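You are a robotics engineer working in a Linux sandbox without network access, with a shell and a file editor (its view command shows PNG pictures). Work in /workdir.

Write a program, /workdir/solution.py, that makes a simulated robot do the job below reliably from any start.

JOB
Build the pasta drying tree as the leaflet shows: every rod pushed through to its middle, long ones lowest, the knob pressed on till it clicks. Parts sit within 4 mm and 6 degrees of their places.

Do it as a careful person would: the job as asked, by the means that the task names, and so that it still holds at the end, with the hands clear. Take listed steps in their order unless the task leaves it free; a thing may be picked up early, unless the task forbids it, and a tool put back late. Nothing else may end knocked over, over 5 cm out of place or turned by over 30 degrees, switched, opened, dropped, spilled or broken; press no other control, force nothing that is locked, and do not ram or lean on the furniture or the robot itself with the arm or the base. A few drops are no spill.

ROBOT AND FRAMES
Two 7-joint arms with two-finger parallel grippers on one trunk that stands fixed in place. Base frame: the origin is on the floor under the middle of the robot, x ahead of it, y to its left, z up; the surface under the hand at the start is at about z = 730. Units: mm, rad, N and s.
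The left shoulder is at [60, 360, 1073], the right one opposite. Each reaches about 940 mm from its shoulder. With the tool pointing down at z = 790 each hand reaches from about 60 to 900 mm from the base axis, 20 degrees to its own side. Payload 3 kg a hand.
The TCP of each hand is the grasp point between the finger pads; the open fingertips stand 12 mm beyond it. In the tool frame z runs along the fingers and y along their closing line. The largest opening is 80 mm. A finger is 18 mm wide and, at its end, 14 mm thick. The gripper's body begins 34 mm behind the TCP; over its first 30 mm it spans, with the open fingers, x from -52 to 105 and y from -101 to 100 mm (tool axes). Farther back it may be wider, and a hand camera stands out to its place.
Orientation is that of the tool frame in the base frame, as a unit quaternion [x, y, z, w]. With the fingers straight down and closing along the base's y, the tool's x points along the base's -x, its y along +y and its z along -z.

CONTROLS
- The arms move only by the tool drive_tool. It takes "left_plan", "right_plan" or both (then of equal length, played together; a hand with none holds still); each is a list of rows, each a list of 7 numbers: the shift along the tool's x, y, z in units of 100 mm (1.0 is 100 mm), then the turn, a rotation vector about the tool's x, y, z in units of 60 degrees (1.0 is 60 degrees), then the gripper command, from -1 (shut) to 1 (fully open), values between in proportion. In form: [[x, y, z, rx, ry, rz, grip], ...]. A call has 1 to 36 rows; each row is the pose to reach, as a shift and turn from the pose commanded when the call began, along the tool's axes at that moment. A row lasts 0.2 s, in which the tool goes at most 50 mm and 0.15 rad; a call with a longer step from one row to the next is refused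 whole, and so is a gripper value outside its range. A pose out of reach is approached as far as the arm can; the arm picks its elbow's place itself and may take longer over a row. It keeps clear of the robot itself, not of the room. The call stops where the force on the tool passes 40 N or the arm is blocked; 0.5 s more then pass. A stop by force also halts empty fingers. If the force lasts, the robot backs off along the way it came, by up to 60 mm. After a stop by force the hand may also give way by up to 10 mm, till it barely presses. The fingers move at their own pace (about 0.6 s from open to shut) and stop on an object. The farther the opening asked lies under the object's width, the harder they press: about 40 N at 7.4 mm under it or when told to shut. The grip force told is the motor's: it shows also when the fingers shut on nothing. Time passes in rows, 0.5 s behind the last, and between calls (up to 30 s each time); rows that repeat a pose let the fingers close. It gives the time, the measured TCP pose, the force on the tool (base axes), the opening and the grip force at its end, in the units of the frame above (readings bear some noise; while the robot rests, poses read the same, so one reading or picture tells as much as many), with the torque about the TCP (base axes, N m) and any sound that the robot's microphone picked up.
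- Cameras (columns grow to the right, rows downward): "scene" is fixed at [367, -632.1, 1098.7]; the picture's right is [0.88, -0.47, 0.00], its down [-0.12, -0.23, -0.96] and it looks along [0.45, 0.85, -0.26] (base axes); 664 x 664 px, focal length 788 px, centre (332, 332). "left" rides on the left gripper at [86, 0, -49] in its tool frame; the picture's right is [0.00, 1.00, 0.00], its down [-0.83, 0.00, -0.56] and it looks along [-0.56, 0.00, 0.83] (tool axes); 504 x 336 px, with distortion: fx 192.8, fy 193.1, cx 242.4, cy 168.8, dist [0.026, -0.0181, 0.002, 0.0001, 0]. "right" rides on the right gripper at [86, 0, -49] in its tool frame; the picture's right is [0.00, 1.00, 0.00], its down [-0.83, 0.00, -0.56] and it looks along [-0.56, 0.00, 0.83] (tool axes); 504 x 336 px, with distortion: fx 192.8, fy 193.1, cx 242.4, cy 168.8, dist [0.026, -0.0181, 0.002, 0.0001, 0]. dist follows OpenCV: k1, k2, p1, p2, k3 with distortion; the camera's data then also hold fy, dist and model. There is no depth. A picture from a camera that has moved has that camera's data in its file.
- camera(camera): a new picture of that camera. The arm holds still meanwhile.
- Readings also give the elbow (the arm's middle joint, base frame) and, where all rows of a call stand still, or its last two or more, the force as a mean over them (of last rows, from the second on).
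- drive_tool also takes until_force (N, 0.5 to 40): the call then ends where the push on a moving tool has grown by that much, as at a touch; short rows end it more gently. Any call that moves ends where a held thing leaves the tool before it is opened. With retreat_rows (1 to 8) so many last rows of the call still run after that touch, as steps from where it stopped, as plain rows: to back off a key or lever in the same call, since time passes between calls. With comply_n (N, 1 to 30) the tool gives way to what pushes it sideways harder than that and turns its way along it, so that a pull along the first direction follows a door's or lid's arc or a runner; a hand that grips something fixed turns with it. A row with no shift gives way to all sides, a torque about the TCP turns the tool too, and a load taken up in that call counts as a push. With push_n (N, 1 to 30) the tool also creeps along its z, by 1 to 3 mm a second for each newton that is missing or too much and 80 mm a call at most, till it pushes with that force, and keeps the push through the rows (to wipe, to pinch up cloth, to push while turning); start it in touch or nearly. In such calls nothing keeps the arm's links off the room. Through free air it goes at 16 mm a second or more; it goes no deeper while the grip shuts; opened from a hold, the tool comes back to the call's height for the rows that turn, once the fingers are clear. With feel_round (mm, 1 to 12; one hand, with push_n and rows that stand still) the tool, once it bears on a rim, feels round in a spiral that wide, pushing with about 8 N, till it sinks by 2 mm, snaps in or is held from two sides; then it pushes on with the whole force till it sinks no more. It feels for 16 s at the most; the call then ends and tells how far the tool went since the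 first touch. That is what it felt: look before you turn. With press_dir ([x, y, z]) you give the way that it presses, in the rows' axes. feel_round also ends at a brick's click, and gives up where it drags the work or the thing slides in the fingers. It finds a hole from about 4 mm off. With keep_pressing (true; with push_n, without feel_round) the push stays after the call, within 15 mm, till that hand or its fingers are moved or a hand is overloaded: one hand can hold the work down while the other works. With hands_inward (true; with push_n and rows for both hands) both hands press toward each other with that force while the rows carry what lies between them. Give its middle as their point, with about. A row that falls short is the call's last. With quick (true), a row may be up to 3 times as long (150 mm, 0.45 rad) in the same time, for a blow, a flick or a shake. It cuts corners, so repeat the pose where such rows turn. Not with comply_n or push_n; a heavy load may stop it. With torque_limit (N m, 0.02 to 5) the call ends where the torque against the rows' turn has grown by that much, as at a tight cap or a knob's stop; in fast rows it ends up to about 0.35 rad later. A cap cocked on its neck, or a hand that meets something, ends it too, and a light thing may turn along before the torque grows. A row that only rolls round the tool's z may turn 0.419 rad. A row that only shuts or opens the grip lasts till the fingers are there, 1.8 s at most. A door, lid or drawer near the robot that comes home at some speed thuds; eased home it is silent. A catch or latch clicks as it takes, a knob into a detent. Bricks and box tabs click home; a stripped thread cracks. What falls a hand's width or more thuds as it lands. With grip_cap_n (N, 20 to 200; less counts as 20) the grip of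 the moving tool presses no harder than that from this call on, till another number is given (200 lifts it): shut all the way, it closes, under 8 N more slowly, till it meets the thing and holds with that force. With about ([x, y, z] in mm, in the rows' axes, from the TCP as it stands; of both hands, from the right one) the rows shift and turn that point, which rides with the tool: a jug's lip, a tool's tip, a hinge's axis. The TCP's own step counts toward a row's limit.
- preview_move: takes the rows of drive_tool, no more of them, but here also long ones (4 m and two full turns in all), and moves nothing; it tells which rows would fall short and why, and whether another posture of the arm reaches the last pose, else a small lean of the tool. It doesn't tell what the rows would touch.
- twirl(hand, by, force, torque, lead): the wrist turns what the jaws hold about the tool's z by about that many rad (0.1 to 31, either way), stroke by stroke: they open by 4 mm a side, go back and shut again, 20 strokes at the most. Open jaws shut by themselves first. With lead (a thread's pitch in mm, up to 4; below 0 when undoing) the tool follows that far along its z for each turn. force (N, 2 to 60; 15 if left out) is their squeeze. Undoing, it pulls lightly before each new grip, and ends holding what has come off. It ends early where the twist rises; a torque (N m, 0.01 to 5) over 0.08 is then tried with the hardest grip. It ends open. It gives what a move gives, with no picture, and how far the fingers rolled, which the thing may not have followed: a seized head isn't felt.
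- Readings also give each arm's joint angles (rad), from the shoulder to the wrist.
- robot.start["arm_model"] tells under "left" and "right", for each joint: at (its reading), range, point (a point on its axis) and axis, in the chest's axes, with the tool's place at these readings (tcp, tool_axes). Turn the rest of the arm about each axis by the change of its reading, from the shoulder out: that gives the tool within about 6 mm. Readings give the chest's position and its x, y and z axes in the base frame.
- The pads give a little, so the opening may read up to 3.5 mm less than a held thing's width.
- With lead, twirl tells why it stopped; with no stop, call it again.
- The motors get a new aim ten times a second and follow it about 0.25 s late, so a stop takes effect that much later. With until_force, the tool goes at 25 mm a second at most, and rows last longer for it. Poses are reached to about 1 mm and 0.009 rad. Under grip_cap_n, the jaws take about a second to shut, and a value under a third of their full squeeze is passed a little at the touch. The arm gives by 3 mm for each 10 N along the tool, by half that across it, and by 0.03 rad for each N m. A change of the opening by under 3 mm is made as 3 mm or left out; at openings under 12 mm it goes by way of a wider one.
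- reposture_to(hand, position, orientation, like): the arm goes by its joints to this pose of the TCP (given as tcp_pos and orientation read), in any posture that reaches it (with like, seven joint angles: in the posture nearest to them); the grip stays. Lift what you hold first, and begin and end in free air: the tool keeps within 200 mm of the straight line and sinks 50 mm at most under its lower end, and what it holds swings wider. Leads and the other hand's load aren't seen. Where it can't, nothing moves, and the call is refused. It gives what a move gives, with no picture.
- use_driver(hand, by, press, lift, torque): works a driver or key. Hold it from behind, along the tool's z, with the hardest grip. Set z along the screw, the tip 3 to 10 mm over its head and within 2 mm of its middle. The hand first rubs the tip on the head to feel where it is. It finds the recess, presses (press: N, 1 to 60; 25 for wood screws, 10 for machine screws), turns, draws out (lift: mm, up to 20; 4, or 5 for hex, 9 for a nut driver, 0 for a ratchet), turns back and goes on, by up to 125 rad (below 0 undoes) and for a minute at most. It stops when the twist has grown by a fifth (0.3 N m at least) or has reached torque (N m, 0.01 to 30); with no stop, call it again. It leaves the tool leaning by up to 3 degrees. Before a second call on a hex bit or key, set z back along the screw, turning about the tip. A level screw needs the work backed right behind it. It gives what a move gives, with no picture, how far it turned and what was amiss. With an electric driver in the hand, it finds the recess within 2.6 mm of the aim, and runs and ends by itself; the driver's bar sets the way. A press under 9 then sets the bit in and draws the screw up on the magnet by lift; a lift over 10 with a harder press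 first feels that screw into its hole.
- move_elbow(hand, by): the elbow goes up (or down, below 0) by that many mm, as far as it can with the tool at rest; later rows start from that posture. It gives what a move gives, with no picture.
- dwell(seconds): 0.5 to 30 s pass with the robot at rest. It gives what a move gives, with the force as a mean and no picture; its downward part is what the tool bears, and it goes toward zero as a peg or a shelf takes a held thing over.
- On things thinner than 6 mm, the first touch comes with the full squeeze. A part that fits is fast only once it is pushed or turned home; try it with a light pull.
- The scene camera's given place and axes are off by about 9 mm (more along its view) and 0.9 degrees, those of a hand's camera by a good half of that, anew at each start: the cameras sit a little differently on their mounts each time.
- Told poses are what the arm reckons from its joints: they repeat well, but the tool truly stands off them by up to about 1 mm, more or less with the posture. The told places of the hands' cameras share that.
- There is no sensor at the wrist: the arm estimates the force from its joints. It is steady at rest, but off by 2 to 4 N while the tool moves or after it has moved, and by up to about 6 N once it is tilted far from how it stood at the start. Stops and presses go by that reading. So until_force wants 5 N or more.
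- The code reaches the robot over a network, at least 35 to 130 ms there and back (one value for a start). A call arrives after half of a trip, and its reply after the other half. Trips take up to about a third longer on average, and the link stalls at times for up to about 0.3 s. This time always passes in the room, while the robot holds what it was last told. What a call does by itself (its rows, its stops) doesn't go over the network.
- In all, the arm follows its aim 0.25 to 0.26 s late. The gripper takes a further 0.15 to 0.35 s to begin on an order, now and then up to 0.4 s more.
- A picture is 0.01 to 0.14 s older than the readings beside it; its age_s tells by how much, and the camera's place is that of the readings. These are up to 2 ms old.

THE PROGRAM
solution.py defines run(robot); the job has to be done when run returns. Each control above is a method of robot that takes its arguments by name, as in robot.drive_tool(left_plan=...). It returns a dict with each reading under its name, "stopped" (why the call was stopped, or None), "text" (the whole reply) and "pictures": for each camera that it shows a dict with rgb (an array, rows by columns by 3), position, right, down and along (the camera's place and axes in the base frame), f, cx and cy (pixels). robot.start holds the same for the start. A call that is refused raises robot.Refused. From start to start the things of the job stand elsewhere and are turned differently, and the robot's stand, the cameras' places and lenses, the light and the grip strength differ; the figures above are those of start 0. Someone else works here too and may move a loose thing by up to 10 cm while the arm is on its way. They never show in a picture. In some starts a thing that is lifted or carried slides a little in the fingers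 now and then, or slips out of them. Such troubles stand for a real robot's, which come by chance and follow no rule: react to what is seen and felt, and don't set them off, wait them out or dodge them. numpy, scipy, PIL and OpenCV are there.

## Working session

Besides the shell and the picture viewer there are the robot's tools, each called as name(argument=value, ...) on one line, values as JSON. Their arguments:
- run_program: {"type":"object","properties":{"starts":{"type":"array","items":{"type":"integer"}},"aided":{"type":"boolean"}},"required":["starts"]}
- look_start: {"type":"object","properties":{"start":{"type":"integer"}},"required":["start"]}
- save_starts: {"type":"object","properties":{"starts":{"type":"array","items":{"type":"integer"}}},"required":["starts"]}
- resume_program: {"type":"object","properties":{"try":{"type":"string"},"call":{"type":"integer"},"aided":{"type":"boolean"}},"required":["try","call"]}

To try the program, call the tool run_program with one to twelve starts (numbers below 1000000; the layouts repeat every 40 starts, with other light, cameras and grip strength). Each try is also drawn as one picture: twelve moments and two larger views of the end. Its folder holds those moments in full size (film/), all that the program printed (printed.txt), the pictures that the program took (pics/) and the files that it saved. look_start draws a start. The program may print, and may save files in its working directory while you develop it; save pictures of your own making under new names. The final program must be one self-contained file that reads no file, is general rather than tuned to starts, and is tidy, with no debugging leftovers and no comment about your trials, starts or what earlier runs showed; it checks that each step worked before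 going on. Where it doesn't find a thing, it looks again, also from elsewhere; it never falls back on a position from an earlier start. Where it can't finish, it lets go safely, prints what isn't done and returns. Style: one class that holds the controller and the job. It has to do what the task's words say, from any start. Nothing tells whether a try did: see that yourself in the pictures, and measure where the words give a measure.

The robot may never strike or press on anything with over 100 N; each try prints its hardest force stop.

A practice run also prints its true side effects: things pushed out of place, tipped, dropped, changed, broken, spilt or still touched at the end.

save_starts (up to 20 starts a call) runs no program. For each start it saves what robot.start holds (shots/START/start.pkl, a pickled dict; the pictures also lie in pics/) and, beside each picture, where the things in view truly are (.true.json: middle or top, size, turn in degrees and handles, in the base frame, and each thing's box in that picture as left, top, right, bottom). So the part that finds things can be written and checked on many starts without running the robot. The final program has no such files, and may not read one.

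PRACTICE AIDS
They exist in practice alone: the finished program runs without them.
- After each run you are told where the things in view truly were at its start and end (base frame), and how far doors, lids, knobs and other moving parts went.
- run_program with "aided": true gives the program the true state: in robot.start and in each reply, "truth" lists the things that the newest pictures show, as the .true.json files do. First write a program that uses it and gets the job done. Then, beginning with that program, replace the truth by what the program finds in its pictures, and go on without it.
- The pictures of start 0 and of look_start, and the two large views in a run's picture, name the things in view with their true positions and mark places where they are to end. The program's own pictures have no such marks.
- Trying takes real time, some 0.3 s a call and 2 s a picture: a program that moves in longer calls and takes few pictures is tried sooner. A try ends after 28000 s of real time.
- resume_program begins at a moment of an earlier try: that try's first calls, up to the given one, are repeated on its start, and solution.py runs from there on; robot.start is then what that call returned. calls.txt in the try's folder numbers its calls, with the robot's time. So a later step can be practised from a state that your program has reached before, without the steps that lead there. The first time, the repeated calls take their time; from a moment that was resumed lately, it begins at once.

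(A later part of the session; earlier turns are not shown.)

```bash
cd /workdir/runs; sed -n 1,60p 045_start291/log.txt | cut -c1-220 | sed -n 14,48p; echo; grep -n -B8 -A6 "342.8" 045_start309/log.txt | cut -c1-200; echo; grep -n -B8 -A8 "450.7" 045_start313/log.txt | cut -c1-200; grep maxrss 045_*/log.txt
```

```text
  99.8  meas#13 out=30.6 tip [ 0.7 -0.1] ang=0.42 s 0.56/138 0.47/100 0.58/254 0.00/0 0.44/181 0.62/219 base [741.7 144.1 772.3] F [ 0.6 -0.7 -0.2]
 101.5  meas#14 out=15.3 tip [0. 0.] ang=0.23 s 0.57/138 0.44/92 0.56/232 0.00/0 0.45/176 0.59/199 base [741.8 144.4 772.3] F [ 0.7 -0.7  0.6]
 103.3  meas#15 out=0.5 tip [0.2 0.1] ang=0.31 s 0.55/137 0.43/95 0.57/213 0.00/0 0.43/166 0.58/174 base [741.9 144.4 772.3] F [-2.2  1.5  3.6]
 107.5  meas#16 out=0.5 tip [ 0.2 -0. ] ang=0.19 s 0.49/152 0.47/102 0.57/248 0.53/123 0.45/166 0.62/218 base [742.1 144.3 772.2] F 
 107.5 DO a green rod into bore 1
 107.5 plan green right at83 tilt15 cam+1 lean0 op28 c1.0 0s at [659.9 -10.  762.4]
 107.5 plan green right at83 tilt15 cam+1 lean0 op28 c1.1 0s at [ 659.8 -130.3  762.5]
 119.6  refit#17 green  s=0.46 n=313 moved [0.3 0.6 0.3] [-0.  0. -0.]
 122.3  refit#18 green  s=0.47 n=280 moved [-0.  -0.1 -0.2] [-0.  0. -0.]
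 126.5  took w 8.8 err [-0.1  0.2  0.5]
 128.1  refit#19 green held s=0.18 n=213 moved [17.5  0.2 36.7] [ -0.2 -39.9  -0.1]
 128.1  route 0s [[742, -8, 815], [771, -42, 853], [742, -29, 853]]
 130.4 SETBACK the right arm stopped on its way: stopped (right hand): the held thing left the tool; the commanded pose is now the measured one ['do', 'enter', 'approach', 'travel', 'pass_through']
 176.2  refit#26 green  s=0.13 n=667 moved [-1.3 -4.2  0.7] [-3.4  0.2 -0. ]
 176.2  refit#26 knob  s=0.41 n=163 moved [-0.8  5.7 -0.2] [ 1.7 -0.7 -0. ]
 176.2 SURVEY 11s [('foot', 743, 144, 772), ('leaflet', 967, 0, 730), ('post', 743, 145, 871), ('green', 743, -131, 759), ('green', 734, -10, 760), ('yellow', 743, -91, 759), ('yellow', 743, -211, 760), ('red', 743, -171
 176.2 plan knob left at27 tilt10 cam+1 lean-1 op49 c3.8 1s at [733.2 476.  762.6]
 176.2 DO a green rod into bore 1
 176.2 plan green right at83 tilt15 cam+1 lean0 op28 c1.1 0s at [ 660.3 -131.1  762.3]
 176.2 plan green right at83 tilt15 cam+1 lean0 op28 c1.0 0s at [651.  -10.5 762.1]
 190.0  refit#27 green  s=0.50 n=291 moved [0.5 1.4 0.6] [-0.1  0.1 -0. ]
 192.9  refit#28 green  s=0.51 n=288 moved [ 0.  -0.1 -0.3] [ 0. -0. -0.]
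 197.1  took w 8.8 err [-0.9  0.7  0.6]
 198.8  refit#29 green held s=0.45 n=211 moved [-0.4  0.4  0.4] [-0.1  0.6 -0. ]
 198.8  route 0s [[732, -9, 815], [754, -60, 828], [744, -29, 852]]
 211.1  watch 1s cam [601.6 153.6 916. ] holder z [ 0.2  0.3 -0.9]
 211.1  refit#30 green held s=0.49 n=232 moved [-0.2  0.   0.8] [-0.   0.1  0. ]
 211.1  meas#30 out=175.7 tip [ 0.9 -2.7] ang=0.55 s 0.60/96 0.43/97 0.31/40 0.59/170 0.53/29 0.54/198 base [742.3 144.6 852.4] F [-0.9 -1.3  0.5]
 214.4  meas#31 out=152.5 tip [0.6 0.3] ang=0.41 s 0.59/104 0.45/94 0.28/30 0.58/170 0.59/29 0.53/198 base [742.3 144.8 852.4] F [ 0.  -2.3  0.8]
 216.3  meas#32 out=138.5 tip [-0.5  0. ] ang=0.12 s 0.56/92 0.46/89 0.28/28 0.58/170 0.59/27 0.53/198 base [742.3 144.9 852.4] F [-0.3 -0.9  1.5]
 218.1  meas#33 out=131.9 tip [-0.6  0.1] ang=0.06 s 0.55/88 0.45/89 0.30/27 0.58/170 0.55/27 0.53/199 base [742.3 144.8 852.4] F [-0.5 -1.3  0.9]
 220.3  meas#34 out=108.3 tip [-0.8  0.3] ang=0.07 s 0.54/76 0.44/87 0.32/26 0.57/170 0.51/24 0.52/189 base [742.3 144.9 852.3] F [-0.3 -1.8  0.6]
 223.0  meas#35 out=72.3 tip [-0.5  0.4] ang=0.13 s 0.60/84 0.44/83 0.37/31 0.58/170 0.50/18 0.52/184 base [742.1 145.  852.3] F [-1.5 -1.3  0.2]
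 225.7  meas#36 out=35.3 tip [0.8 0.2] ang=0.42 s 0.55/52 0.50/78 0.44/44 0.56/169 0.46/13 0.53/182 base [742.2 145.2 852.3] F [ 0.2 -0.9  0.4]
 228.3  meas#37 out=-0.3 tip [0.7 0.5] ang=0.48 s 0.55/38 0.52/70 0.44/53 0.58/169 0.46/13 0.52/182 base [742.3 145.1 852.3] F [-1.3 -0.9  0.3]

100- 327.3  refit#67 red held s=0.40 n=151 moved [-0.3  0.2  1.6] [-0.   0.5  0. ]
101- 327.3  meas#67 out=133.0 tip [ 2.5 -0.8] ang=0.85 s 0.51/72 0.28/66 0.31/16 0.48/138 0.54/61 0.41/57 base [776.   14.1 940.4] F [-1.8 -0.3  0. ]
102- 330.5  meas#68 out=112.7 tip [-1.4  0.6] ang=0.42 s 0.49/81 0.28/65 0.32/12 0.48/137 0.53/66 0.41/58 base [776.1  14.1 940.3] F [-1.4 -0.9  0.7]
103- 331.9  meas#69 out=112.3 tip [-0.3 -0.7] ang=0.25 s 0.47/81 0.26/65 0.30/12 0.48/137 0.53/60 0.41/58 base [775.9  14.  940.3] F [-1.4 -1.   0.4]
104- 333.9  meas#70 out=102.4 tip [-0.4 -0.5] ang=1.44 s 0.46/84 0.28/59 0.22/8 0.48/142 0.53/63 0.43/58 base [776.3  18.4 940.4] F [ 0.1 -1.9  0.5]
105- 335.7  meas#71 out=88.6 tip [3.9 0.3] ang=1.61 s 0.37/77 0.29/62 0.11/4 0.47/137 0.55/62 0.42/58 base [776.   14.1 940.4] F [-1.1 -1.2  0.8]
106- 337.9  meas#72 out=65.5 tip [4.  0.4] ang=1.49 s 0.32/70 0.32/58 0.00/0 0.47/127 0.55/63 0.41/58 base [776.4  14.2 940.4] F [-1.9 -0.9 -0.1]
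107- 340.5  meas#73 out=29.3 tip [-0.3 -0.4] ang=0.23 s 0.52/86 0.27/48 0.20/5 0.45/136 0.54/56 0.41/58 base [776.   14.3 940.4] F [-0.8 -0.6  1.1]
108: 342.8  drive right False stopped in row 4 (right hand): the force on the tool changed by as much as was asked; the  [] F [-1.7 -3.3 -0.2] left 15.5 w 8.7 []
109: 342.8  meas#74 out=22.5 tip [ 2.7 -0.9] ang=2.23 s 0.55/85 0.27/47 0.33/11 0.51/134 0.51/63 0.43/60 base [776.6  21.3 940.6] F [-1.7 -3.3 -0.2]
110: 342.8  refit#75 red held s=0.40 n=141 moved [-1.3  0.   0.9] [-0.1  0.9 -0. ]
111: 342.8  meas#75 out=22.4 tip [ 2.7 -0.9] ang=2.32 s 0.56/85 0.26/47 0.34/11 0.51/135 0.50/64 0.43/60 base [776.5  21.2 940.7] F [-1.7 -3.3 -0.2]
112- 345.9  meas#76 out=16.5 tip [ 0.7 -0.2] ang=0.35 s 0.55/83 0.23/46 0.32/10 0.45/138 0.53/56 0.43/58 base [776.1  14.6 940.6] F [-1.  -1.4 -0.3]
113- 347.4  meas#77 out=21.9 tip [-0.3  0.9] ang=0.24 s 0.53/84 0.27/47 0.28/7 0.44/138 0.53/56 0.43/58 base [775.8  14.6 940.6] F [-0.7 -0.7  0.3]
114- 348.9  meas#78 out=12.7 tip [-0.5  1. ] ang=0.29 s 0.54/84 0.23/45 0.32/11 0.46/138 0.52/56 0.43/58 base [776.2  14.7 940.5] F [-2.2 -0.4  1.2]
115- 350.7  meas#79 out=0.1 tip [-0.1  1.2] ang=0.31 s 0.52/83 0.25/42 0.38/17 0.45/138 0.52/55 0.42/58 base [776.1  14.8 940.5] F [-1.6 -2.1  1.1]
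116- 354.7  meas#80 out=0.2 tip [-0.5  1.4] ang=0.44 s 0.59/102 0.43/50 0.38/16 0.46/138 0.37/53 0.43/58 base [775.9  14.6 940.4] F 
117- 354.7 DO a red rod into bore 6

130- 382.5  refit#88 knob  s=0.35 n=116 moved [-0.   0.1  0.2] [-0.7 -0.   0. ]
131- 387.1  took w 29.4 err [5.3 3.8 0.2]
132- 391.0  route 0s [[615, 269, 815], [624, 269, 904], [675, 191, 1078], [707, 123, 1054], [730, 106, 1023]]
133- 437.2  watch 32s cam [477.1 252.2 994.4] holder z [ 0.7  0.8 -0. ]
134- 446.3  watch 6s cam [602.2 330.  993.4] holder z [ 0.7  0.8 -0. ]
135- 446.3  refit#90 knob held s=0.39 n=118 moved [0.4 4.2 1.4] [2.4 1.1 0. ]
136- 446.3  meas#90 out=40.9 tip [-3.6  2.9] ang=5.41 s 0.18/38 0.34/30 0.45/32 0.00/0 0.46/172 0.51/141 base [729.2 105.4 982.9] F [ 0.   0.6 -1.8]
137- 448.8  meas#91 out=17.6 tip [ 0.1 -0.3] ang=1.60 s 0.25/34 0.26/30 0.42/32 0.00/0 0.44/157 0.49/132 base [729.1 105.7 982.7] F [-0.3 -2.8 -1.4]
138: 450.7  drive left False stopped in row 3 (left hand): the force on the tool changed by as much as was asked; the c [] F [ 0.8 -4.  -1.4] left 8.3 w 29.4 []
139: 450.7  meas#92 out=12.6 tip [-0.8  0.5] ang=3.38 s 0.25/42 0.23/29 0.42/33 0.00/0 0.43/152 0.49/126 base [728.9 106.3 982.8] F [ 0.8 -4.  -1.4]
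140- 457.8  watch 1s cam [ 513.9  229.8 1065.6] holder z [ 0.7  0.8 -0. ]
141- 457.8  refit#94 knob held s=0.36 n=126 moved [-1.6 -3.5  0.3] [-7.   3.4 -0.2]
142- 457.8  meas#94 out=27.9 tip [ 2.3 -3.4] ang=5.21 s 0.17/45 0.39/20 0.46/32 0.00/0 0.52/176 0.49/160 base [729.  105.7 982.6] F [-0.3 -1.5  0.2]
143- 459.9  meas#95 out=18.3 tip [-1.3  0.6] ang=2.32 s 0.19/44 0.40/19 0.48/32 0.00/0 0.51/173 0.48/160 base [729.2 105.5 982.6] F [ 1.6 -2.  -2.7]
144- 461.2  meas#96 out=18.4 tip [ 0.1 -0.1] ang=0.88 s 0.19/45 0.37/19 0.46/32 0.00/0 0.49/173 0.48/160 base [729.2 105.3 982.6] F [ 1.2 -2.8 -1.5]
145- 462.9  meas#97 out=3.2 tip [-1.5  1. ] ang=4.32 s 0.30/34 0.23/19 0.34/32 0.00/0 0.47/155 0.47/151 base [727.5 106.2 982.5] F [-0.1 -0.5 -1.1]
146- 467.0  drive left True None ['heard: snap'] F [ 2.2 -3.  14.7] left 8.0 w 29.4 []
147- 471.5  meas#98 out=-1.1 tip [-0.2 -0.1] ang=1.26 s 0.43/40 0.55/28 0.47/30 0.27/109 0.50/153 0.50/150 base [729.1 104.5 982.3] F 
045_start283/log.txt: 546.0 maxrss 248
045_start291/log.txt: 576.2 maxrss 246
045_start294/log.txt: 635.3 maxrss 247
045_start295/log.txt: 507.9 maxrss 245
045_start297/log.txt: 540.3 maxrss 249
045_start301/log.txt: 481.3 maxrss 244
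045_start302/log.txt: 491.3 maxrss 254
045_start306/log.txt: 475.3 maxrss 246
045_start309/log.txt: 513.6 maxrss 254
045_start313/log.txt: 530.6 maxrss 246
```

```bash
cd /workdir/dev; cat rd.py | head -40; python3 rd.py 045_start291 1 18 19
```

```text
"""Offline access to a run's dump: s,views = at(run,index[,state_index])"""
import sys,pickle,time,glob,functools as _f; sys.path.insert(0,'/workdir/dev')
exec(''.join(open(f'/workdir/dev/{f}.py').read() for f in ('p1_base','p2_vision','p3_motion','p4_look','p5_plan','p6_job')))
_v=open('/workdir/dev/vis.py').read(); exec(_v[_v.index('def overlay'):])
np.set_printoptions(precision=2,suppress=True,linewidth=200)
@_f.lru_cache(2)
def load(run):
    p=glob.glob(f'/workdir/runs/{run}*/dump*.pkl')[0]; f=open(p,'rb'); a=pickle.load(f); d=[]
    if not p.endswith('2.pkl'): return a
    while f.peek(1): d.append(pickle.load(f))
    return a,d
def at(run,n,later=0):
    start,dump=load(run); s=PastaTree(SimpleNamespace(start=start)); pics,st=dump[n]; st2=dump[min(n+later,len(dump)-1)][1]
    for k,(T,g) in st2['cams'].items(): s.cameras[k].pose=T; s.cameras[k].gain=g
    for k,a in s.arms.items(): a.tool,a.q,a.width,a.opening,a.aim=st['arms'][k]
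    for k,T,h in st2['parts']:
        p=new_part(k,T); s.parts.append(p)
        if h: p.hand=s.arms[h]; p.hand.held=p
    if s.parts: s.near_edge=s.parts[0].pose[0,3]-150
    return s,s.views_of(pics)
if __name__=='__main__':
    # rd.py run later n n n ... -> dev/v/m.png
    ims=[]
    for n in sys.argv[3:]:
        s,V=at(sys.argv[1],int(n),int(sys.argv[2]))
        for v in V:
            im=overlay(v,[p for p in s.parts if p.kind not in('board','leaflet')],2,scenery=s.parts,screens=True); cv2.putText(im,n,(5,25),0,.9,(255,255,0),2); ims.append(im)
    sheet('m',ims,2,(780,520))
```

View /workdir/dev/v/m.png

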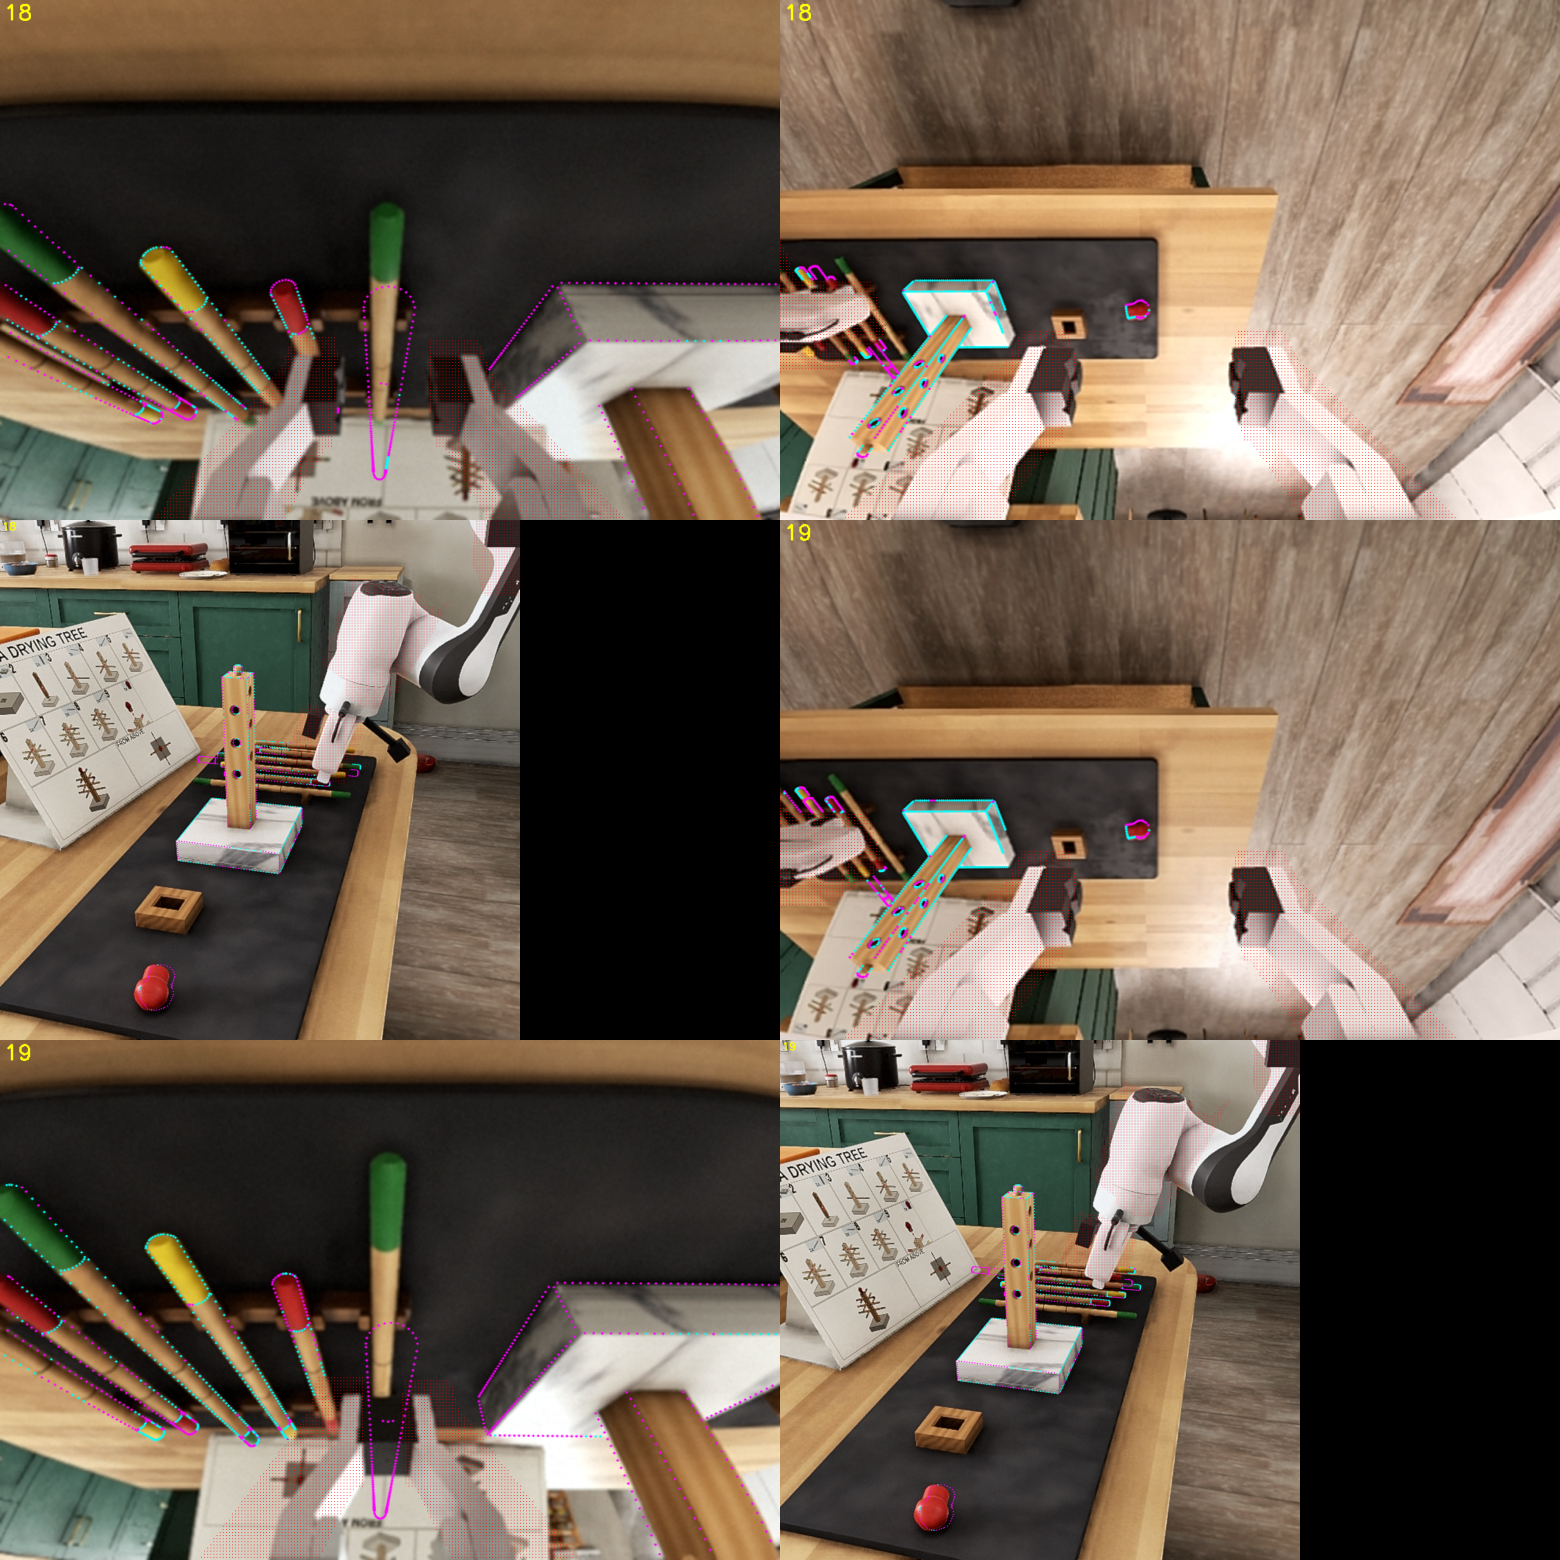

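```bash
cd /workdir/dev; cp p?_*.py bak/; cat p2_vision.py
```

```text
# ---------------------------------------------------------------- edge models
# An edge sample is a row: point, tangent, the normals of the two faces that meet there, the way out
# of its tone, its tone, and when it shows: as an outline only, with either face, or with both faces.
OUTLINE, CREASE, INLAY = range(3)
TONES = ("wood", "white", "dark", "red", "green", "yellow")


def samples(point, tangent, face_a, face_b, tone, shows, out=None):
    vectors = np.broadcast_arrays(point, tangent, face_a, face_b, np.add(face_a, face_b) if out is None else out)
    rows = np.concatenate(vectors, -1).reshape(-1, 15)
    return np.c_[rows, np.tile((TONES.index(tone), shows), (len(rows), 1))]


def box_edges(centre, half, tone, spacing, trim=1.5, shows=CREASE):
    rows = []
    for k, a, b in itertools.product(range(3), (-1, 1), (-1, 1)):
        along, face_a, face_b = np.roll(np.eye(3), -k, 0) * ((1,), (a,), (b,))
        if half[k] > trim:
            run = np.linspace(trim - half[k], half[k] - trim, int(2 * half[k] / spacing) + 2)
            rows.append(samples(centre + (face_a + face_b) * half + run[:, None] * along, along, face_a, face_b, tone, shows))
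    return np.vstack(rows)


def ring(count, offset=0.0):
    angles = (np.arange(count) + offset) * 2 * np.pi / count
    return np.c_[np.cos(angles), np.sin(angles), np.zeros(count)]


def turned_edges(outline, tones, spacings):
    """Edges of a turned piece; its outline (z, radius) has a tone and a spacing for each stretch."""
    outline = np.array(outline, float)
    slopes = unit(np.diff(outline, axis=0))
    faces = [lambda out, s=s: out * s[0] - Z * s[1] for s in slopes]
    rows, out, coarse = [], ring(36), ring(24)
    for k, (tone, spacing) in enumerate(zip(tones, np.broadcast_to(spacings, len(tones)))):
        count = max(int((outline[k + 1, 0] - outline[k, 0]) / spacing + 0.5), 0)
        for share in (np.arange(count) + 0.5) / max(count, 1):
            z, radius = outline[k] + share * (outline[k + 1] - outline[k])
            rows.append(samples(out * radius + z * Z, Z * slopes[k, 0] + out * slopes[k, 1],
                                faces[k](ring(36, -0.5)), faces[k](ring(36, 0.5)), tone, OUTLINE))
        if k and np.cross(np.r_[slopes[k - 1], 0], np.r_[slopes[k], 0])[2] < 0:
            rows.append(samples(coarse * outline[k, 1] + outline[k, 0] * Z, np.cross(Z, coarse),
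                                faces[k - 1](coarse), faces[k](coarse), tone, OUTLINE))
    return np.vstack(rows)


def pit_edges(wall, out, up, bevel):
    """Where the dark of a bevelled hole ends: below the bevel, or on the rim where that hides the bevel."""
    return np.r_[samples(wall - up * bevel, np.cross(up, out), up, unit(up - out), "dark", INLAY, out),
                 samples(wall + out * bevel, np.cross(up, out), up, unit(up - out), "dark", OUTLINE, out)]


def bore_mouths():
    """Poses of the twelve bore mouths on the post, z out of the face."""
    return [frame(height * Z + side * POST_HALF * np.eye(3)[axis], side * np.eye(3)[axis], Z)
            for height, axis, _ in BORES for side in (1, -1)]


def edges_of(kind):
    if kind == "board":
        return box_edges(-Z * (BOARD_Z - TABLE_Z) / 2, (*BOARD_HALF, (BOARD_Z - TABLE_Z) / 2), "dark", 12, 20, OUTLINE)
    if kind == "leaflet":
        sheet = box_edges(Z * LEAFLET_SIZE[1] / 2, (0.2, LEAFLET_SIZE[0] / 2, LEAFLET_SIZE[1] / 2), "white", 12, 5, OUTLINE)
        sheet[:, :15] = (sheet[:, :15].reshape(-1, 3) @ turn(Y, LEAFLET_LEAN)[:3, :3].T).reshape(-1, 15)
        return sheet
    if kind == "foot":
        rim = box_edges(0 * Z, (*SOCKET_HALF, 0), "dark", 2, 2)
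        rim = rim[rim[:, 14] > 0]
        return np.r_[box_edges(-Z * FOOT_HEIGHT / 2, (FOOT_HALF, FOOT_HALF, FOOT_HEIGHT / 2), "white", 4, 3),
                     pit_edges(rim[:, :3], rim[:, 12:15] - Z, Z, SOCKET_BEVEL)]
    if kind == "post":
        peg = [(POST_LENGTH + 1, PEG_RADIUS), (POST_LENGTH + PEG_LENGTH - 1.2, PEG_RADIUS),
               (POST_LENGTH + PEG_LENGTH, PEG_RADIUS - 1.2), (POST_LENGTH + PEG_LENGTH, 0)]
        rows = [box_edges(Z * POST_LENGTH / 2, (POST_HALF, POST_HALF, POST_LENGTH / 2), "wood", 4),
                turned_edges(peg, ["wood"] * 3, 3)]
        tenon = box_edges(-Z * TENON_LENGTH / 2, (*TENON_HALF, TENON_LENGTH / 2), "wood", 3, 2.5, OUTLINE)
        rows.append(tenon[tenon[:, 2] < -1])
        rows += [pit_edges(apply(mouth, ring(16) * BORE_RADIUS), ring(16) @ mouth[:3, :3].T, mouth[:3, 2], BORE_BEVEL)
                 for mouth in bore_mouths()]
        return np.vstack(rows)
    if kind == "knob":
        return turned_edges([(0, 0), *KNOB_OUTLINE], ["red"] * len(KNOB_OUTLINE), 2.5)
    end, tip = ROD_LENGTH[kind] / 2, ROD_LENGTH[kind] / 2 - ROD_TIP
    half = [(tip, ROD_RADIUS), (end - ROD_BEVEL, ROD_RADIUS), (end, ROD_RADIUS - ROD_BEVEL), (end, 0)]
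    outline = [(-z, radius) for z, radius in half[::-1]] + half
    return np.vstack([turned_edges(outline, [kind] * 3 + ["wood"] + [kind] * 3, (2.5,) * 3 + (5,) + (2.5,) * 3)]
                     + [samples(ring(24) * ROD_RADIUS + side * tip * Z, np.cross(Z, ring(24)), ring(24), ring(24), kind, INLAY, -side * Z)
                        for side in (1, -1)])


EDGES = {kind: edges_of(kind) for kind in ("board", "leaflet", "foot", "post", "knob", *ROD_LENGTH)}

# ---------------------------------------------------------------- pictures
# Whatever a fit may move is a node with a pose. A chain of nodes leads from the base frame to a camera
# or to a part; a "stand" is a hand at the time of a picture.
GAMMA = 1.5  # With this power of the pixel values a blurred edge stays in its place.


def ramp(value, low, high):
    return np.clip((value - low) / (high - low), 0, 1)


def tones_of(rgb):
    """How much each pixel looks like each of the TONES."""
    hue, saturation, value = cv2.split(cv2.cvtColor(cv2.GaussianBlur(np.float32(rgb), (0, 0), 0.7), cv2.COLOR_RGB2HSV))
    hue = (hue + 60) % 360 - 60
    coloured = ramp(saturation * value, 0.035, 0.08)
    return np.dstack([
        ramp(hue, 12, 20) * ramp(hue, 48, 41) * ramp(saturation, 0.12, 0.28) * coloured,
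        ramp(saturation, 0.4, 0.24) * ramp(value, 0.28, 0.5),
        ramp(value, 0.5, 0.3),
        ramp(hue, -35, -20) * ramp(hue, 16, 9) * ramp(saturation, 0.35, 0.55) * coloured,
        ramp(hue, 70, 90) * ramp(hue, 170, 150) * ramp(saturation, 0.2, 0.38) * coloured,
        ramp(hue, 38, 43) * ramp(hue, 75, 65) * ramp(saturation, 0.35, 0.55) * ramp(value, 0.15, 0.3)]).astype(np.float32)


def make_view(picture, chain, stands, screens):
    rgb = np.asarray(picture["rgb"], np.float32) / 255
    return SimpleNamespace(rgb=rgb ** GAMMA, tones=tones_of(rgb * chain[-1].gain), chain=chain, stands=stands, screens=screens,
                           focal=np.array((picture["f"], picture.get("fy", picture["f"]))),
                           centre=np.array((picture["cx"], picture["cy"])), dist=np.array(picture.get("dist", [0.0] * 5)))


def balance_white(views, neutral):
    """Sets the gains of the views' camera so that these points come out grey."""
    colours = []
    for view in views:
        pixels, seen = project(view, neutral)
        colours.append(read(cv2.blur(view.rgb, (3, 3)), pixels[None])[0][seen] ** (1 / GAMMA) + 1e-3)
    colours = np.vstack(colours)
    colours = colours[(colours.max(1) < 0.98) & (colours.min(1) > 0.55 * colours.max(1))]
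    if len(colours) > 20:
        gain = views[0].chain[-1].gain = 1 / np.median(colours / colours.mean(1, keepdims=True), 0)
        for view in views:
            view.tones = tones_of(view.rgb ** (1 / GAMMA) * gain)


def told_pose(picture):
    return frame(picture["position"], picture["along"], np.array(picture["right"]))


def end_of(chain):
    return np.linalg.multi_dot([np.eye(4), np.eye(4)] + [node.pose for node in chain])


def chain_of(part, view):
    return [part] if part.hand is None else [view.stands[part.hand.side], part]


def project(view, points):
    """Pixels of points in the base frame, and which of them are in the picture."""
    local = apply(inv(end_of(view.chain)), points)
    x, y = np.moveaxis(np.clip(local[..., :2] / np.maximum(local[..., 2:], 1), -2, 2), -1, 0)
    k1, k2, p1, p2, k3 = view.dist
    r2 = x * x + y * y
    radial = 1 + r2 * (k1 + r2 * (k2 + r2 * k3))
    pixels = view.centre + view.focal * np.stack([x * radial + 2 * p1 * x * y + p2 * (r2 + 2 * x * x),
                                                  y * radial + 2 * p2 * x * y + p1 * (r2 + 2 * y * y)], -1)
    inside = (local[..., 2] > 15) & (r2 < 2.7) & (pixels > 2).all(-1) & (pixels < np.array(view.rgb.shape[1::-1]) - 3).all(-1)
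    return pixels, inside


def rays_of(view, pixels):
    lens = np.array([(view.focal[0], 0, view.centre[0]), (0, view.focal[1], view.centre[1]), Z])
    flat = cv2.undistortPoints(np.reshape(pixels, (-1, 1, 2)).astype(float), lens, view.dist)[:, 0]
    return unit(np.c_[flat, np.ones(len(flat))]) @ end_of(view.chain)[:3, :3].T


def read(image, pixels):
    """The image's values at a two-dimensional array of pixels."""
    return cv2.remap(image, pixels.astype(np.float32), None, cv2.INTER_LINEAR, borderMode=cv2.BORDER_REPLICATE)


def hidden(eye, points, blocks):
    """Which points lie in or behind the blocks."""
    covered = np.zeros(points.shape[:-1], bool)
    for T, half, radius in blocks:
        start, way = (eye - T[:3, 3]) @ T[:3, :3], (points - eye) @ T[:3, :3] + 1e-9
        grown = half + min(radius, max((abs(start) - half).max() - 1, 0))
        a, b = (-grown - start) / way, (grown - start) / way
        enter, leave = np.minimum(a, b).max(-1), np.maximum(a, b).min(-1)
        covered |= (enter < leave) & (enter < 1) & (leave > 0)
    return covered


def showing(view, part, scenery):
    """The edge samples of a part that the view should show; other parts of the scenery may hide some."""
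    T, eye = end_of(chain_of(part, view)), end_of(view.chain)[:3, 3]
    edges = EDGES[part.kind]
    sight = apply(inv(T), eye) - edges[:, :3]
    distance = np.linalg.norm(sight, axis=1)
    facing = np.einsum("nfk,nk->nf", edges[:, 6:12].reshape(-1, 2, 3), sight) / distance[:, None]
    front = facing > 0
    thin = (front & (facing * 30 * view.focal[0] < 4 * distance[:, None])).any(1)
    face_on = facing[:, 0] > 0.3
    chosen = np.choose(edges[:, 16].astype(int), (front[:, 0] != front[:, 1], front.any(1) & ~thin, face_on & front[:, 1]))
    if part.kind != "board":
        chosen &= face_on | (edges[:, 15] != TONES.index("dark"))
    edges = edges[chosen & (abs((sight * edges[:, 3:6]).sum(1)) < 0.998 * distance)]
    points = apply(T, edges[:, :3])
    screens = view.screens + [(B, half, radius + 0.8) for other in scenery if other is not part and other.kind != "board"
                              for B, half, radius in part_blocks(other.kind, end_of(chain_of(other, view)))]
    seen = project(view, points)[1] & ~hidden(eye, points, screens)
    if part.kind == "post":
        seen &= (edges[:, 16] == INLAY) | ~hidden(eye, points, [(*part_blocks("post", T)[0][:2], -0.1)])
    if part.kind == "knob":
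        ball, way = KNOB_BALL * Z - edges[:, :3], unit(apply(inv(T), eye) - edges[:, :3])
        seen &= ((ball * way).sum(1) < 0) | (np.linalg.norm(np.cross(ball, way), axis=1) > 13)
    return edges[seen]


def match_edges(view, part, edges, reach):
    """For each edge sample: its point, how its pixel moves across the edge with that point, how far off
    the picture's edge is, how clear that edge is (0 to 1), and its share among samples that crowd it.

    The unit is a pixel; close by it is more.
    """
    T = end_of(chain_of(part, view))
    points = apply(T, edges[:, :3])
    pixels = project(view, points)[0]
    slope = np.stack([project(view, points + 0.05 * axis)[0] - pixels for axis in np.eye(3)], -1) / 0.05
    along = unit(np.einsum("nij,nj->ni", slope, edges[:, 3:6] @ T[:3, :3].T) + 1e-9)
    across = along[:, ::-1] * (1, -1)
    across *= np.sign(np.einsum("ni,nij,nj->n", across, slope, edges[:, 12:15] @ T[:3, :3].T) + 1e-12)[:, None]
    stride = np.maximum(0.7 * np.linalg.norm(np.einsum("ni,nij->nj", across, slope), axis=1, keepdims=True), 1)
    offsets = np.arange(-int(2 * reach) - 7, int(2 * reach) + 8) / 2
    line = pixels[:, None] + offsets[:, None] * (across * stride)[:, None]
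    colour = sum(read(view.rgb, line + shift * along[:, None]) for shift in (-1, 0, 1)) / 3
    change = np.linalg.norm(ndimage.gaussian_filter1d(colour, 1.2, axis=1, order=1), axis=-1)
    contrast = change / (ndimage.gaussian_filter1d(colour.max(-1), 2, axis=1) + 0.02) ** (1 - 1 / GAMMA)
    tones = read(view.tones, line)
    tone = np.take_along_axis(tones, edges[:, 15, None, None].astype(int), 2)[..., 0]
    if part.hand and part.kind in ROD_LENGTH:  # Seen lengthwise, a rod may glare.
        grazing = abs(unit(points - end_of(view.chain)[:3, 3]) @ T[:3, 2] * edges[:, 5]) > 0.85
        tone = np.minimum(tone + grazing[:, None] * tones[..., TONES.index("white")], 1)
    inner, outer = np.roll(tone, 3, 1), np.roll(tone, -3, 1)
    plain = np.isin(edges[:, 15], (TONES.index("wood"), TONES.index("white")))[:, None]
    clear = contrast / (contrast + 0.03) * (0.15 + 0.85 * inner) * (1 - np.where(plain, 0.35, 0.7) * outer)
    peak = (change >= np.roll(change, 1, 1)) & (change > np.roll(change, -1, 1)) & (abs(offsets) <= reach + 0.5)
    best = np.argmax(peak * clear * np.exp(-0.5 * (offsets / reach) ** 2), 1).clip(1, len(offsets) - 2)
    rows = np.arange(len(best))
    before, here, after = (change[rows, best + k] for k in (-1, 0, 1))
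    off = offsets[best] + 0.25 * np.clip((after - before) / np.maximum(2 * here - before - after, 1e-6), -1, 1)
    share = 1 / np.maximum(1 - cdist(pixels, pixels) / 2, 0).sum(1)
    return points, np.einsum("ni,nij->nj", across, slope) / stride, off, clear[rows, best] * peak[rows, best], share


def fit(views, parts, free, scenery=(), reaches=(6, 4, 2.5, 1.5, 1.5)):
    """Moves the free nodes till the parts' edges lie on those of the views.

    free pairs each node with how far it may shift along and turn about its parent's axes.
    """
    means = [getattr(node, "told", node.pose) for node, _ in free]
    weights = np.concatenate([np.asarray(leeway, float) ** -2 for _, leeway in free])
    slot = {id(node): 6 * k for k, (node, _) in enumerate(free)}
    for reach in reaches:
        rows, misses, clarity = [np.zeros((0, len(weights)))], [[]], [[]]
        for view, part in itertools.product(views, parts):
            edges = showing(view, part, scenery)
            if not len(edges):
                continue
            points, slope, off, clear, share = match_edges(view, part, edges, reach)
            J = np.zeros((len(points), len(weights)))
            for sign, chain in ((1, chain_of(part, view)), (-1, view.chain)):
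                for k, node in enumerate(chain):
                    if id(node) in slot:
                        axes, pivot = end_of(chain[:k])[:3, :3], end_of(chain[:k + 1])[:3, 3]
                        J[:, slot[id(node)]:slot[id(node)] + 6] += sign * np.c_[slope @ axes, np.cross(points - pivot, slope) @ axes]
            rows.append(J), misses.append(off), clarity.append(clear * share)
        J, off, clear = np.vstack(rows), np.concatenate(misses), np.concatenate(clarity)
        drift = np.concatenate([np.r_[node.pose[:3, 3] - mean[:3, 3], step_of(node.pose @ inv(mean))[3:]]
                                for (node, _), mean in zip(free, means)])
        step = np.zeros(len(weights))
        for width in (reach, reach / 2, reach / 3, reach / 3):
            weight = clear / (1 + ((off - J @ step) / width) ** 2) ** 2 / width
            step = np.linalg.solve(J.T @ (J * weight[:, None]) + np.diag(weights), J.T @ (weight * off) - weights * drift)
        for (node, _), move in zip(free, step.reshape(-1, 6)):
            node.pose = pose(node.pose[:3, 3] + move[:3], nudge(move)[:3, :3] @ node.pose[:3, :3])
    for (node, _), mean in zip(free, means):
        if getattr(node, "kind", None) in ROUND:
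            node.pose = frame(node.pose[:3, 3], node.pose[:3, 2], mean[:3, 0])


def support(views, part, scenery=(), reach=1.0):
    """How well the views bear out a part's pose (0 to 1), and by how many edge samples."""
    total, count = 0.0, 0.0
    for view in views:
        edges = showing(view, part, scenery)
        if len(edges):
            off, clear, share = match_edges(view, part, edges, 1.5 * reach)[2:]
            total, count = total + share @ (clear * np.exp(-0.5 * (off / reach) ** 2)), count + share.sum()
    return total / (count + 10), round(count)


def credit(views, part):
    """A factor for choosing among poses: a knob's neck has to look red where it stands out from the ball."""
    total, count = 2.0, 2
    for view in views if part.kind == "knob" else ():
        T, eye = end_of(chain_of(part, view)), end_of(view.chain)[:3, 3]
        neck = apply(T, ring(8) * 8 + 3 * Z)
        pixels, seen = project(view, neck)
        seen &= ~hidden(eye, neck, view.screens)
        seen &= np.linalg.norm(np.cross(apply(T, KNOB_BALL * Z) - eye, unit(neck - eye)), axis=1) > 16
        total, count = total + seen @ read(view.tones, pixels[None])[0, :, TONES.index("red")], count + seen.sum()
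    return 0.3 + 0.7 * total / count


# ---------------------------------------------------------------- finding things
FLAT = (15, 15, 0.05, 1e-4, 1e-4, 0.1)
FREE = (8, 8, 8, 0.2, 0.2, 0.2)
PINCHED = {"post": (8, 0.6, 8, 0.025, 0.2, 0.025), **dict.fromkeys(ROD_LENGTH, (8, 0.4, 8, 0.001, 0.2, 0.005))}
RESTING = (6, 6, 0.7, 0.01, 0.01, 0.15)
SEATED = (1.5, 1.5, 1.5, 0.02, 0.02, 0.02)
STANDING = {"foot": (2, 2, 0.3, 0.003, 0.003, 0.02), "post": (2, 2, 0.4, 0.01, 0.01, 0.01)}
MOUNTED = (6, 6, 6, 0.012, 0.012, 0.012)
STAND = (0.6, 0.6, 0.6, 0.002, 0.002, 0.002)
# The least support with which a part counts as found, as seen where it is expected, and as still standing.
FOUND = {"knob": 0.22, **dict.fromkeys(("foot", "post", *ROD_LENGTH), 0.32)}
SEEN = {kind: 0.8 * level for kind, level in FOUND.items()}
STILL_THERE = 0.19


def new_part(kind, T):
    return SimpleNamespace(kind=kind, pose=T, hand=None)


def best_place(views, mix, height, pattern, yaws):
    """The level pose at this height where a pattern of rectangles (centre, half size, weight) best meets
    a mix of tones, and its score."""
    cell = 4.0
    grid = np.dstack(np.meshgrid(np.arange(350, 1400, cell), np.arange(-700, 900, cell), [height], indexing="ij"))
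    total, count = 0.0, 0.3
    for view in views:
        pixels, seen = project(view, grid)
        seen &= ~hidden(end_of(view.chain)[:3, 3], grid, view.screens)
        total, count = total + seen * read(view.tones @ np.float32([mix.get(tone, 0) for tone in TONES]), pixels), count + seen
    span = int(max(np.hypot(*np.add(np.abs(centre), half)) for centre, half, _ in pattern) / cell)
    around = np.moveaxis(np.mgrid[-span:span + 1, -span:span + 1], 0, -1) * cell
    best = (-np.inf, None)
    for yaw in yaws:
        local = around @ turn(Z, yaw)[:2, :2]
        patches = [(abs(local - centre) < half).all(-1) for centre, half, _ in pattern]
        kernel = sum(patch * weight / patch.sum() for patch, (_, _, weight) in zip(patches, pattern))
        score = cv2.filter2D(total / count, -1, kernel, borderType=cv2.BORDER_CONSTANT)
        at = np.unravel_index(score.argmax(), score.shape)
        best = max(best, (score[at], pose(grid[at]) @ turn(Z, yaw)), key=lambda pair: pair[0])
    return best


def bands(half, offset, width, weight):
    """Four rectangles along the sides of a rectangle."""
    return ([((side * (half[0] + offset), 0), (width / 2, half[1]), weight / 4) for side in (1, -1)]
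            + [((0, side * (half[1] + offset)), (half[0], width / 2), weight / 4) for side in (1, -1)])


def find_foot(views):
    pattern = bands((55, 55), -10, 40, 1) + bands((FOOT_HALF, FOOT_HALF), 25, 20, -1)
    score, T = best_place(views, {"white": 1, "dark": -1}, BOARD_Z + FOOT_HEIGHT / 2, pattern, np.arange(-45, 45, 5) * DEG)
    return new_part("foot", shifted(T, Z * FOOT_HEIGHT / 2)) if score > 0.6 else None


def find_board(views):
    pattern = bands(BOARD_HALF, -12, 20, 1) + bands(BOARD_HALF, 15, 20, -1) + [((0, 0), BOARD_HALF, 1)]
    score, T = best_place(views, {"dark": 1, "wood": -1}, BOARD_Z - 3, pattern, np.arange(-30, 31, 1.5) * DEG)
    return new_part("board", shifted(T, 3 * Z)) if score > 0.8 else None


def find_leaflet(views):
    half = LEAFLET_SIZE[0] / 2
    pattern = [((30, 0), (26, half), 1), ((-20, 0), (16, half), -0.6)] + [((20, side * (half + 35)), (20, 20), -0.2) for side in (1, -1)]
    score, T = best_place(views, {"white": 1, "wood": -1, "dark": -0.3}, TABLE_Z, pattern, np.arange(-45, 46, 3) * DEG)
    leaflet = new_part("leaflet", T)
    fit(views, [leaflet], [(leaflet, FLAT)], (), (12, 8, 6, 4, 3, 2))
    return leaflet if support(views, leaflet, (), 2)[0] > 0.15 else None


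def pit_map(view):
    """How much each pixel looks like a bore: a small dark spot in wood."""
    size = int(22 * view.focal[0] / max(np.linalg.norm(end_of(view.chain)[:3, 3] - (800, 150, 780)), 250)) | 1
    disc = cv2.getStructuringElement(cv2.MORPH_ELLIPSE, (size, size))
    light = cv2.GaussianBlur(view.rgb[..., 0], (0, 0), 0.7) + 0.01
    darker = 1 - light / cv2.morphologyEx(light, cv2.MORPH_CLOSE, disc)
    return ramp(darker, 0.3, 0.8) * ramp(cv2.blur(view.tones[..., TONES.index("wood")], (size, size)), 0.25, 0.5)


def spots(views, maps, areas, most):
    """Points on which blobs of several views agree, the surest first; areas bounds a blob's square mm."""
    lines = []
    for view, image in zip(views, maps):
        _, _, stats, centres = cv2.connectedComponentsWithStats((image > 0.45).astype(np.uint8))
        keep = (stats[1:, cv2.CC_STAT_AREA] >= 4) & (stats[1:, cv2.CC_STAT_AREA] < 6000)
        if keep.any():
            camera, rays = end_of(view.chain), rays_of(view, centres[1:][keep])
            lines.append((camera[:3, 3], rays, stats[1:, cv2.CC_STAT_AREA][keep] * (rays @ camera[:3, 2]) ** 3 / view.focal[0] ** 2))
    points = [np.zeros((0, 3))]
    for (eye_a, a, size_a), (eye_b, b, size_b) in itertools.combinations(lines, 2):
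        cosine, base_a, base_b = a @ b.T, (a @ (eye_b - eye_a))[:, None], b @ (eye_b - eye_a)
        far_a = (base_a - cosine * base_b) / (1.000001 - cosine ** 2)
        far_b = cosine * far_a - base_b
        on_a, on_b = eye_a + a[:, None] * far_a[..., None], eye_b + b * far_b[..., None]
        good = (np.linalg.norm(on_a - on_b, axis=-1) < 4) & (abs(cosine) < 0.985) & (far_a > 0) & (far_b > 0)
        for area in (size_a[:, None] * far_a ** 2, size_b * far_b ** 2):
            good &= (area > areas[0]) & (area < areas[1])
        points.append((on_a + on_b)[good] / 2)
    points = np.vstack(points)
    points = points[(abs(points - (750, 100, 870)) < (400, 850, 143)).all(1)]
    found = []
    while len(points) and len(found) < most:
        groups = KDTree(points).query_ball_point(points, 5)
        found.append(points[max(groups, key=len)].mean(0))
        points = points[np.linalg.norm(points - found[-1], axis=1) > 7]
    return found


def probe(views, maps, points, normals=None):
    """How far the maps bear out sets of points (sets, points, 3), summed over the views that face them."""
    total = 0.0
    for view, image in zip(views, maps):
        eye = end_of(view.chain)[:3, 3]
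        pixels, seen = project(view, points)
        seen &= ~hidden(eye, points, view.screens)
        if normals is not None:
            seen &= (unit(eye - points) * normals).sum(-1) > 0.35
        total = total + (seen * (read(image, pixels) - 0.25)).sum(1)
    return total


def post_guesses(views):
    maps = [pit_map(view) for view in views]
    guesses = []
    for a, b in itertools.permutations(spots(views, maps, (20, 260), 30), 2):
        if abs(np.linalg.norm(b - a) - (BORES[2][0] - BORES[0][0])) < 4:
            level = frame(a, b - a, Z if abs(unit(b - a)[2]) < 0.7 else X)
            guesses += [level @ turn(Z, roll) @ pose((1 - POST_HALF, 0, -height)) @ turn(Z, axis * np.pi / 2)
                        for roll in np.arange(12) * 30 * DEG for height, axis, _ in BORES[:4]]
    guesses = [T for T in guesses if TABLE_Z - 8 < (moved_balls(T, part_balls("post")) @ (0, 0, 1, -1)).min() < BOARD_Z + 40]
    if not guesses:
        return []
    mouths = np.array(guesses)[:, None] @ np.array(bore_mouths())
    score = probe(views, [cv2.dilate(image, np.ones((3, 3))) for image in maps], mouths[..., :3, 3] - mouths[..., :3, 2], mouths[..., :3, 2])
    return [guesses[k] for k in np.argsort(-score)]


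def rod_guesses(views, kind):
    maps = [np.ascontiguousarray(view.tones[..., TONES.index(kind)]) for view in views]
    return [frame((a + b) / 2, b - a, Z + 0.01 * X) for a, b in itertools.combinations(spots(views, maps, (60, 800), 12), 2)
            if abs(np.linalg.norm(b - a) - ROD_LENGTH[kind] + ROD_TIP) < 9]


def knob_guesses(views, scenery):
    maps = [np.ascontiguousarray(view.tones[..., TONES.index("red")]) for view in views]
    ways = [*(ring(8) - 0.09 * Z), Z]
    rods = [shape for rod in scenery if rod.kind == "red" and rod.hand is None for shape in part_blocks(rod.kind, rod.pose)]
    return [frame(spot, way, Z + 0.01 * X) @ pose(-22 * Z) for spot in spots(views, maps, (550, 2400), 12)
            if clearance(np.r_[spot, 0][None], rods) > 8 for way in ways]


def same_place(a, b):
    tilt = abs(a.pose[:3, 2] @ b.pose[:3, 2]) if a.kind in ROD_LENGTH else a.pose[:3, 2] @ b.pose[:3, 2]
    return np.linalg.norm(middle_of(a.kind, a.pose) - middle_of(b.kind, b.pose)) < 7 and tilt > 0.95


def find_parts(views, kind, scenery):
    """The parts of a kind that the views show and the scenery doesn't hold yet, the surest first."""
    guesses = post_guesses(views) if kind == "post" else knob_guesses(views, scenery) if kind == "knob" else rod_guesses(views, kind)
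    tried, found = [other for other in scenery if other.kind == kind], []
    for T in guesses:
        part = new_part(kind, T)
        if len(found) < 18 and not any(same_place(part, other) for other in tried):
            tried.append(new_part(kind, T))
            fit(views, [part], [(part, FREE)], scenery, (4, 3, 2, 1.5))
            part.support = support(views, part, scenery)[0]
            found.append(part)
    if kind == "post" and found:
        best = max(found, key=lambda part: part.support)
        best.support = refit(views, best, FREE, scenery)
    kept = [other for other in scenery if other.kind == kind]
    known = len(kept)
    for part in sorted(found, key=lambda part: -part.support * credit(views, part)):
        if part.support > FOUND[kind] and not any(same_place(part, other) for other in kept):
            kept.append(part)
    return kept[known:]


def swung_poses(views, rod):
    """The likeliest poses of a held rod that may have swung and slid in the fingers, going by its coloured tips."""
    swings = np.array([[pose(sag * Z) @ turn(Y, angle * DEG) for sag in range(-4, 13, 4)] for angle in np.arange(-90, 90, 1.5)])
    poses = swings[:, :, None] @ rod.pose @ np.array([pose(shift * Z) for shift in range(-30, 31, 5)])
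    tips = np.outer((1, -1), ROD_LENGTH[rod.kind] / 2 - np.linspace(2, ROD_TIP - 2, 5)).ravel()
    score = 0.0
    for view in views:
        points = moved_balls(view.stands[rod.hand.side].pose @ poses, balls([0], [0], tips, 0))[..., :3]
        colour = cv2.blur(view.tones[..., TONES.index(rod.kind)], (3, 3))
        score = score + probe([view], [colour], points.reshape(-1, len(tips), 3)).reshape(poses.shape[:3])
    peaks = score == ndimage.maximum_filter(score, 3)
    return list(poses[peaks][np.argsort(-score[peaks])[:10]])


def other_poses(views, part):
    """Poses to which a part may have slid in the fingers, or with which it could be mistaken."""
    T = part.pose
    if part.kind == "knob":
        ball = pose(middle_of("knob", T))
        return [ball @ turn(Y if part.hand else Z, angle * DEG) @ inv(ball) @ T for angle in (-25, 25, -55, 55, -100, 100, 180)]
    poses = [T @ pose(shift * Z) for shift in (-9, 9)]
    if part.kind in ROD_LENGTH:
        return poses + (swung_poses(views, part) if part.hand else [])
    screws = [T @ pose(k * (BORES[1][0] - BORES[0][0]) * Z) @ turn(Z, k * np.pi / 2) for k in (-1, 1, 0, -2, 2, -3, 3)]
    if part.hand:
        swings = [turn(Y, angle * DEG) for angle in (0, -4, 4, -9, 9, -15, 15, -23, 23, -33, 33)]
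        sunk = [T @ pose(-shift * Z) for shift in range(18, 55, 9)]
        return screws[:2] + sunk + [swung @ slid for swung in swings for slid in (T, *poses)]
    flip = frame((BORES[0][0] + BORES[-1][0]) * Z, -Z, Y)
    return poses if T[2, 2] > 0.9 else poses + screws[:5] + [screw @ flip for screw in screws]


def loosened(part, leeway=FREE):
    """A part with its leeway for a fit. A held rod or post is first set square between the pads."""
    if part.hand and part.kind in PINCHED:
        part.pose, leeway = squared(part.pose), PINCHED[part.kind]
    return part, leeway


def refit(views, part, leeway, scenery):
    """Fits a part from its pose and from other likely ones, keeps the best, and gives its support."""
    results = []
    for k, part.pose in enumerate([part.pose, *other_poses(views, part)]):
        fit(views, [part], [loosened(part, leeway)], scenery)
        score = support(views, part, scenery)[0]
        results.append((score * credit(views, part) + 0.04 * (k == 0), (score, part.pose)))
    score, part.pose = best_of(results)
    return score
```

```bash
cd /workdir/dev; for n in 120 125 130 135; do echo $n $(cat p?_*.py | awk -v n=$n 'length>n' | wc -l); done; cat p?_*.py | wc
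```

```text
120 59
125 34
130 15
135 6
   1863   12825   99081
```

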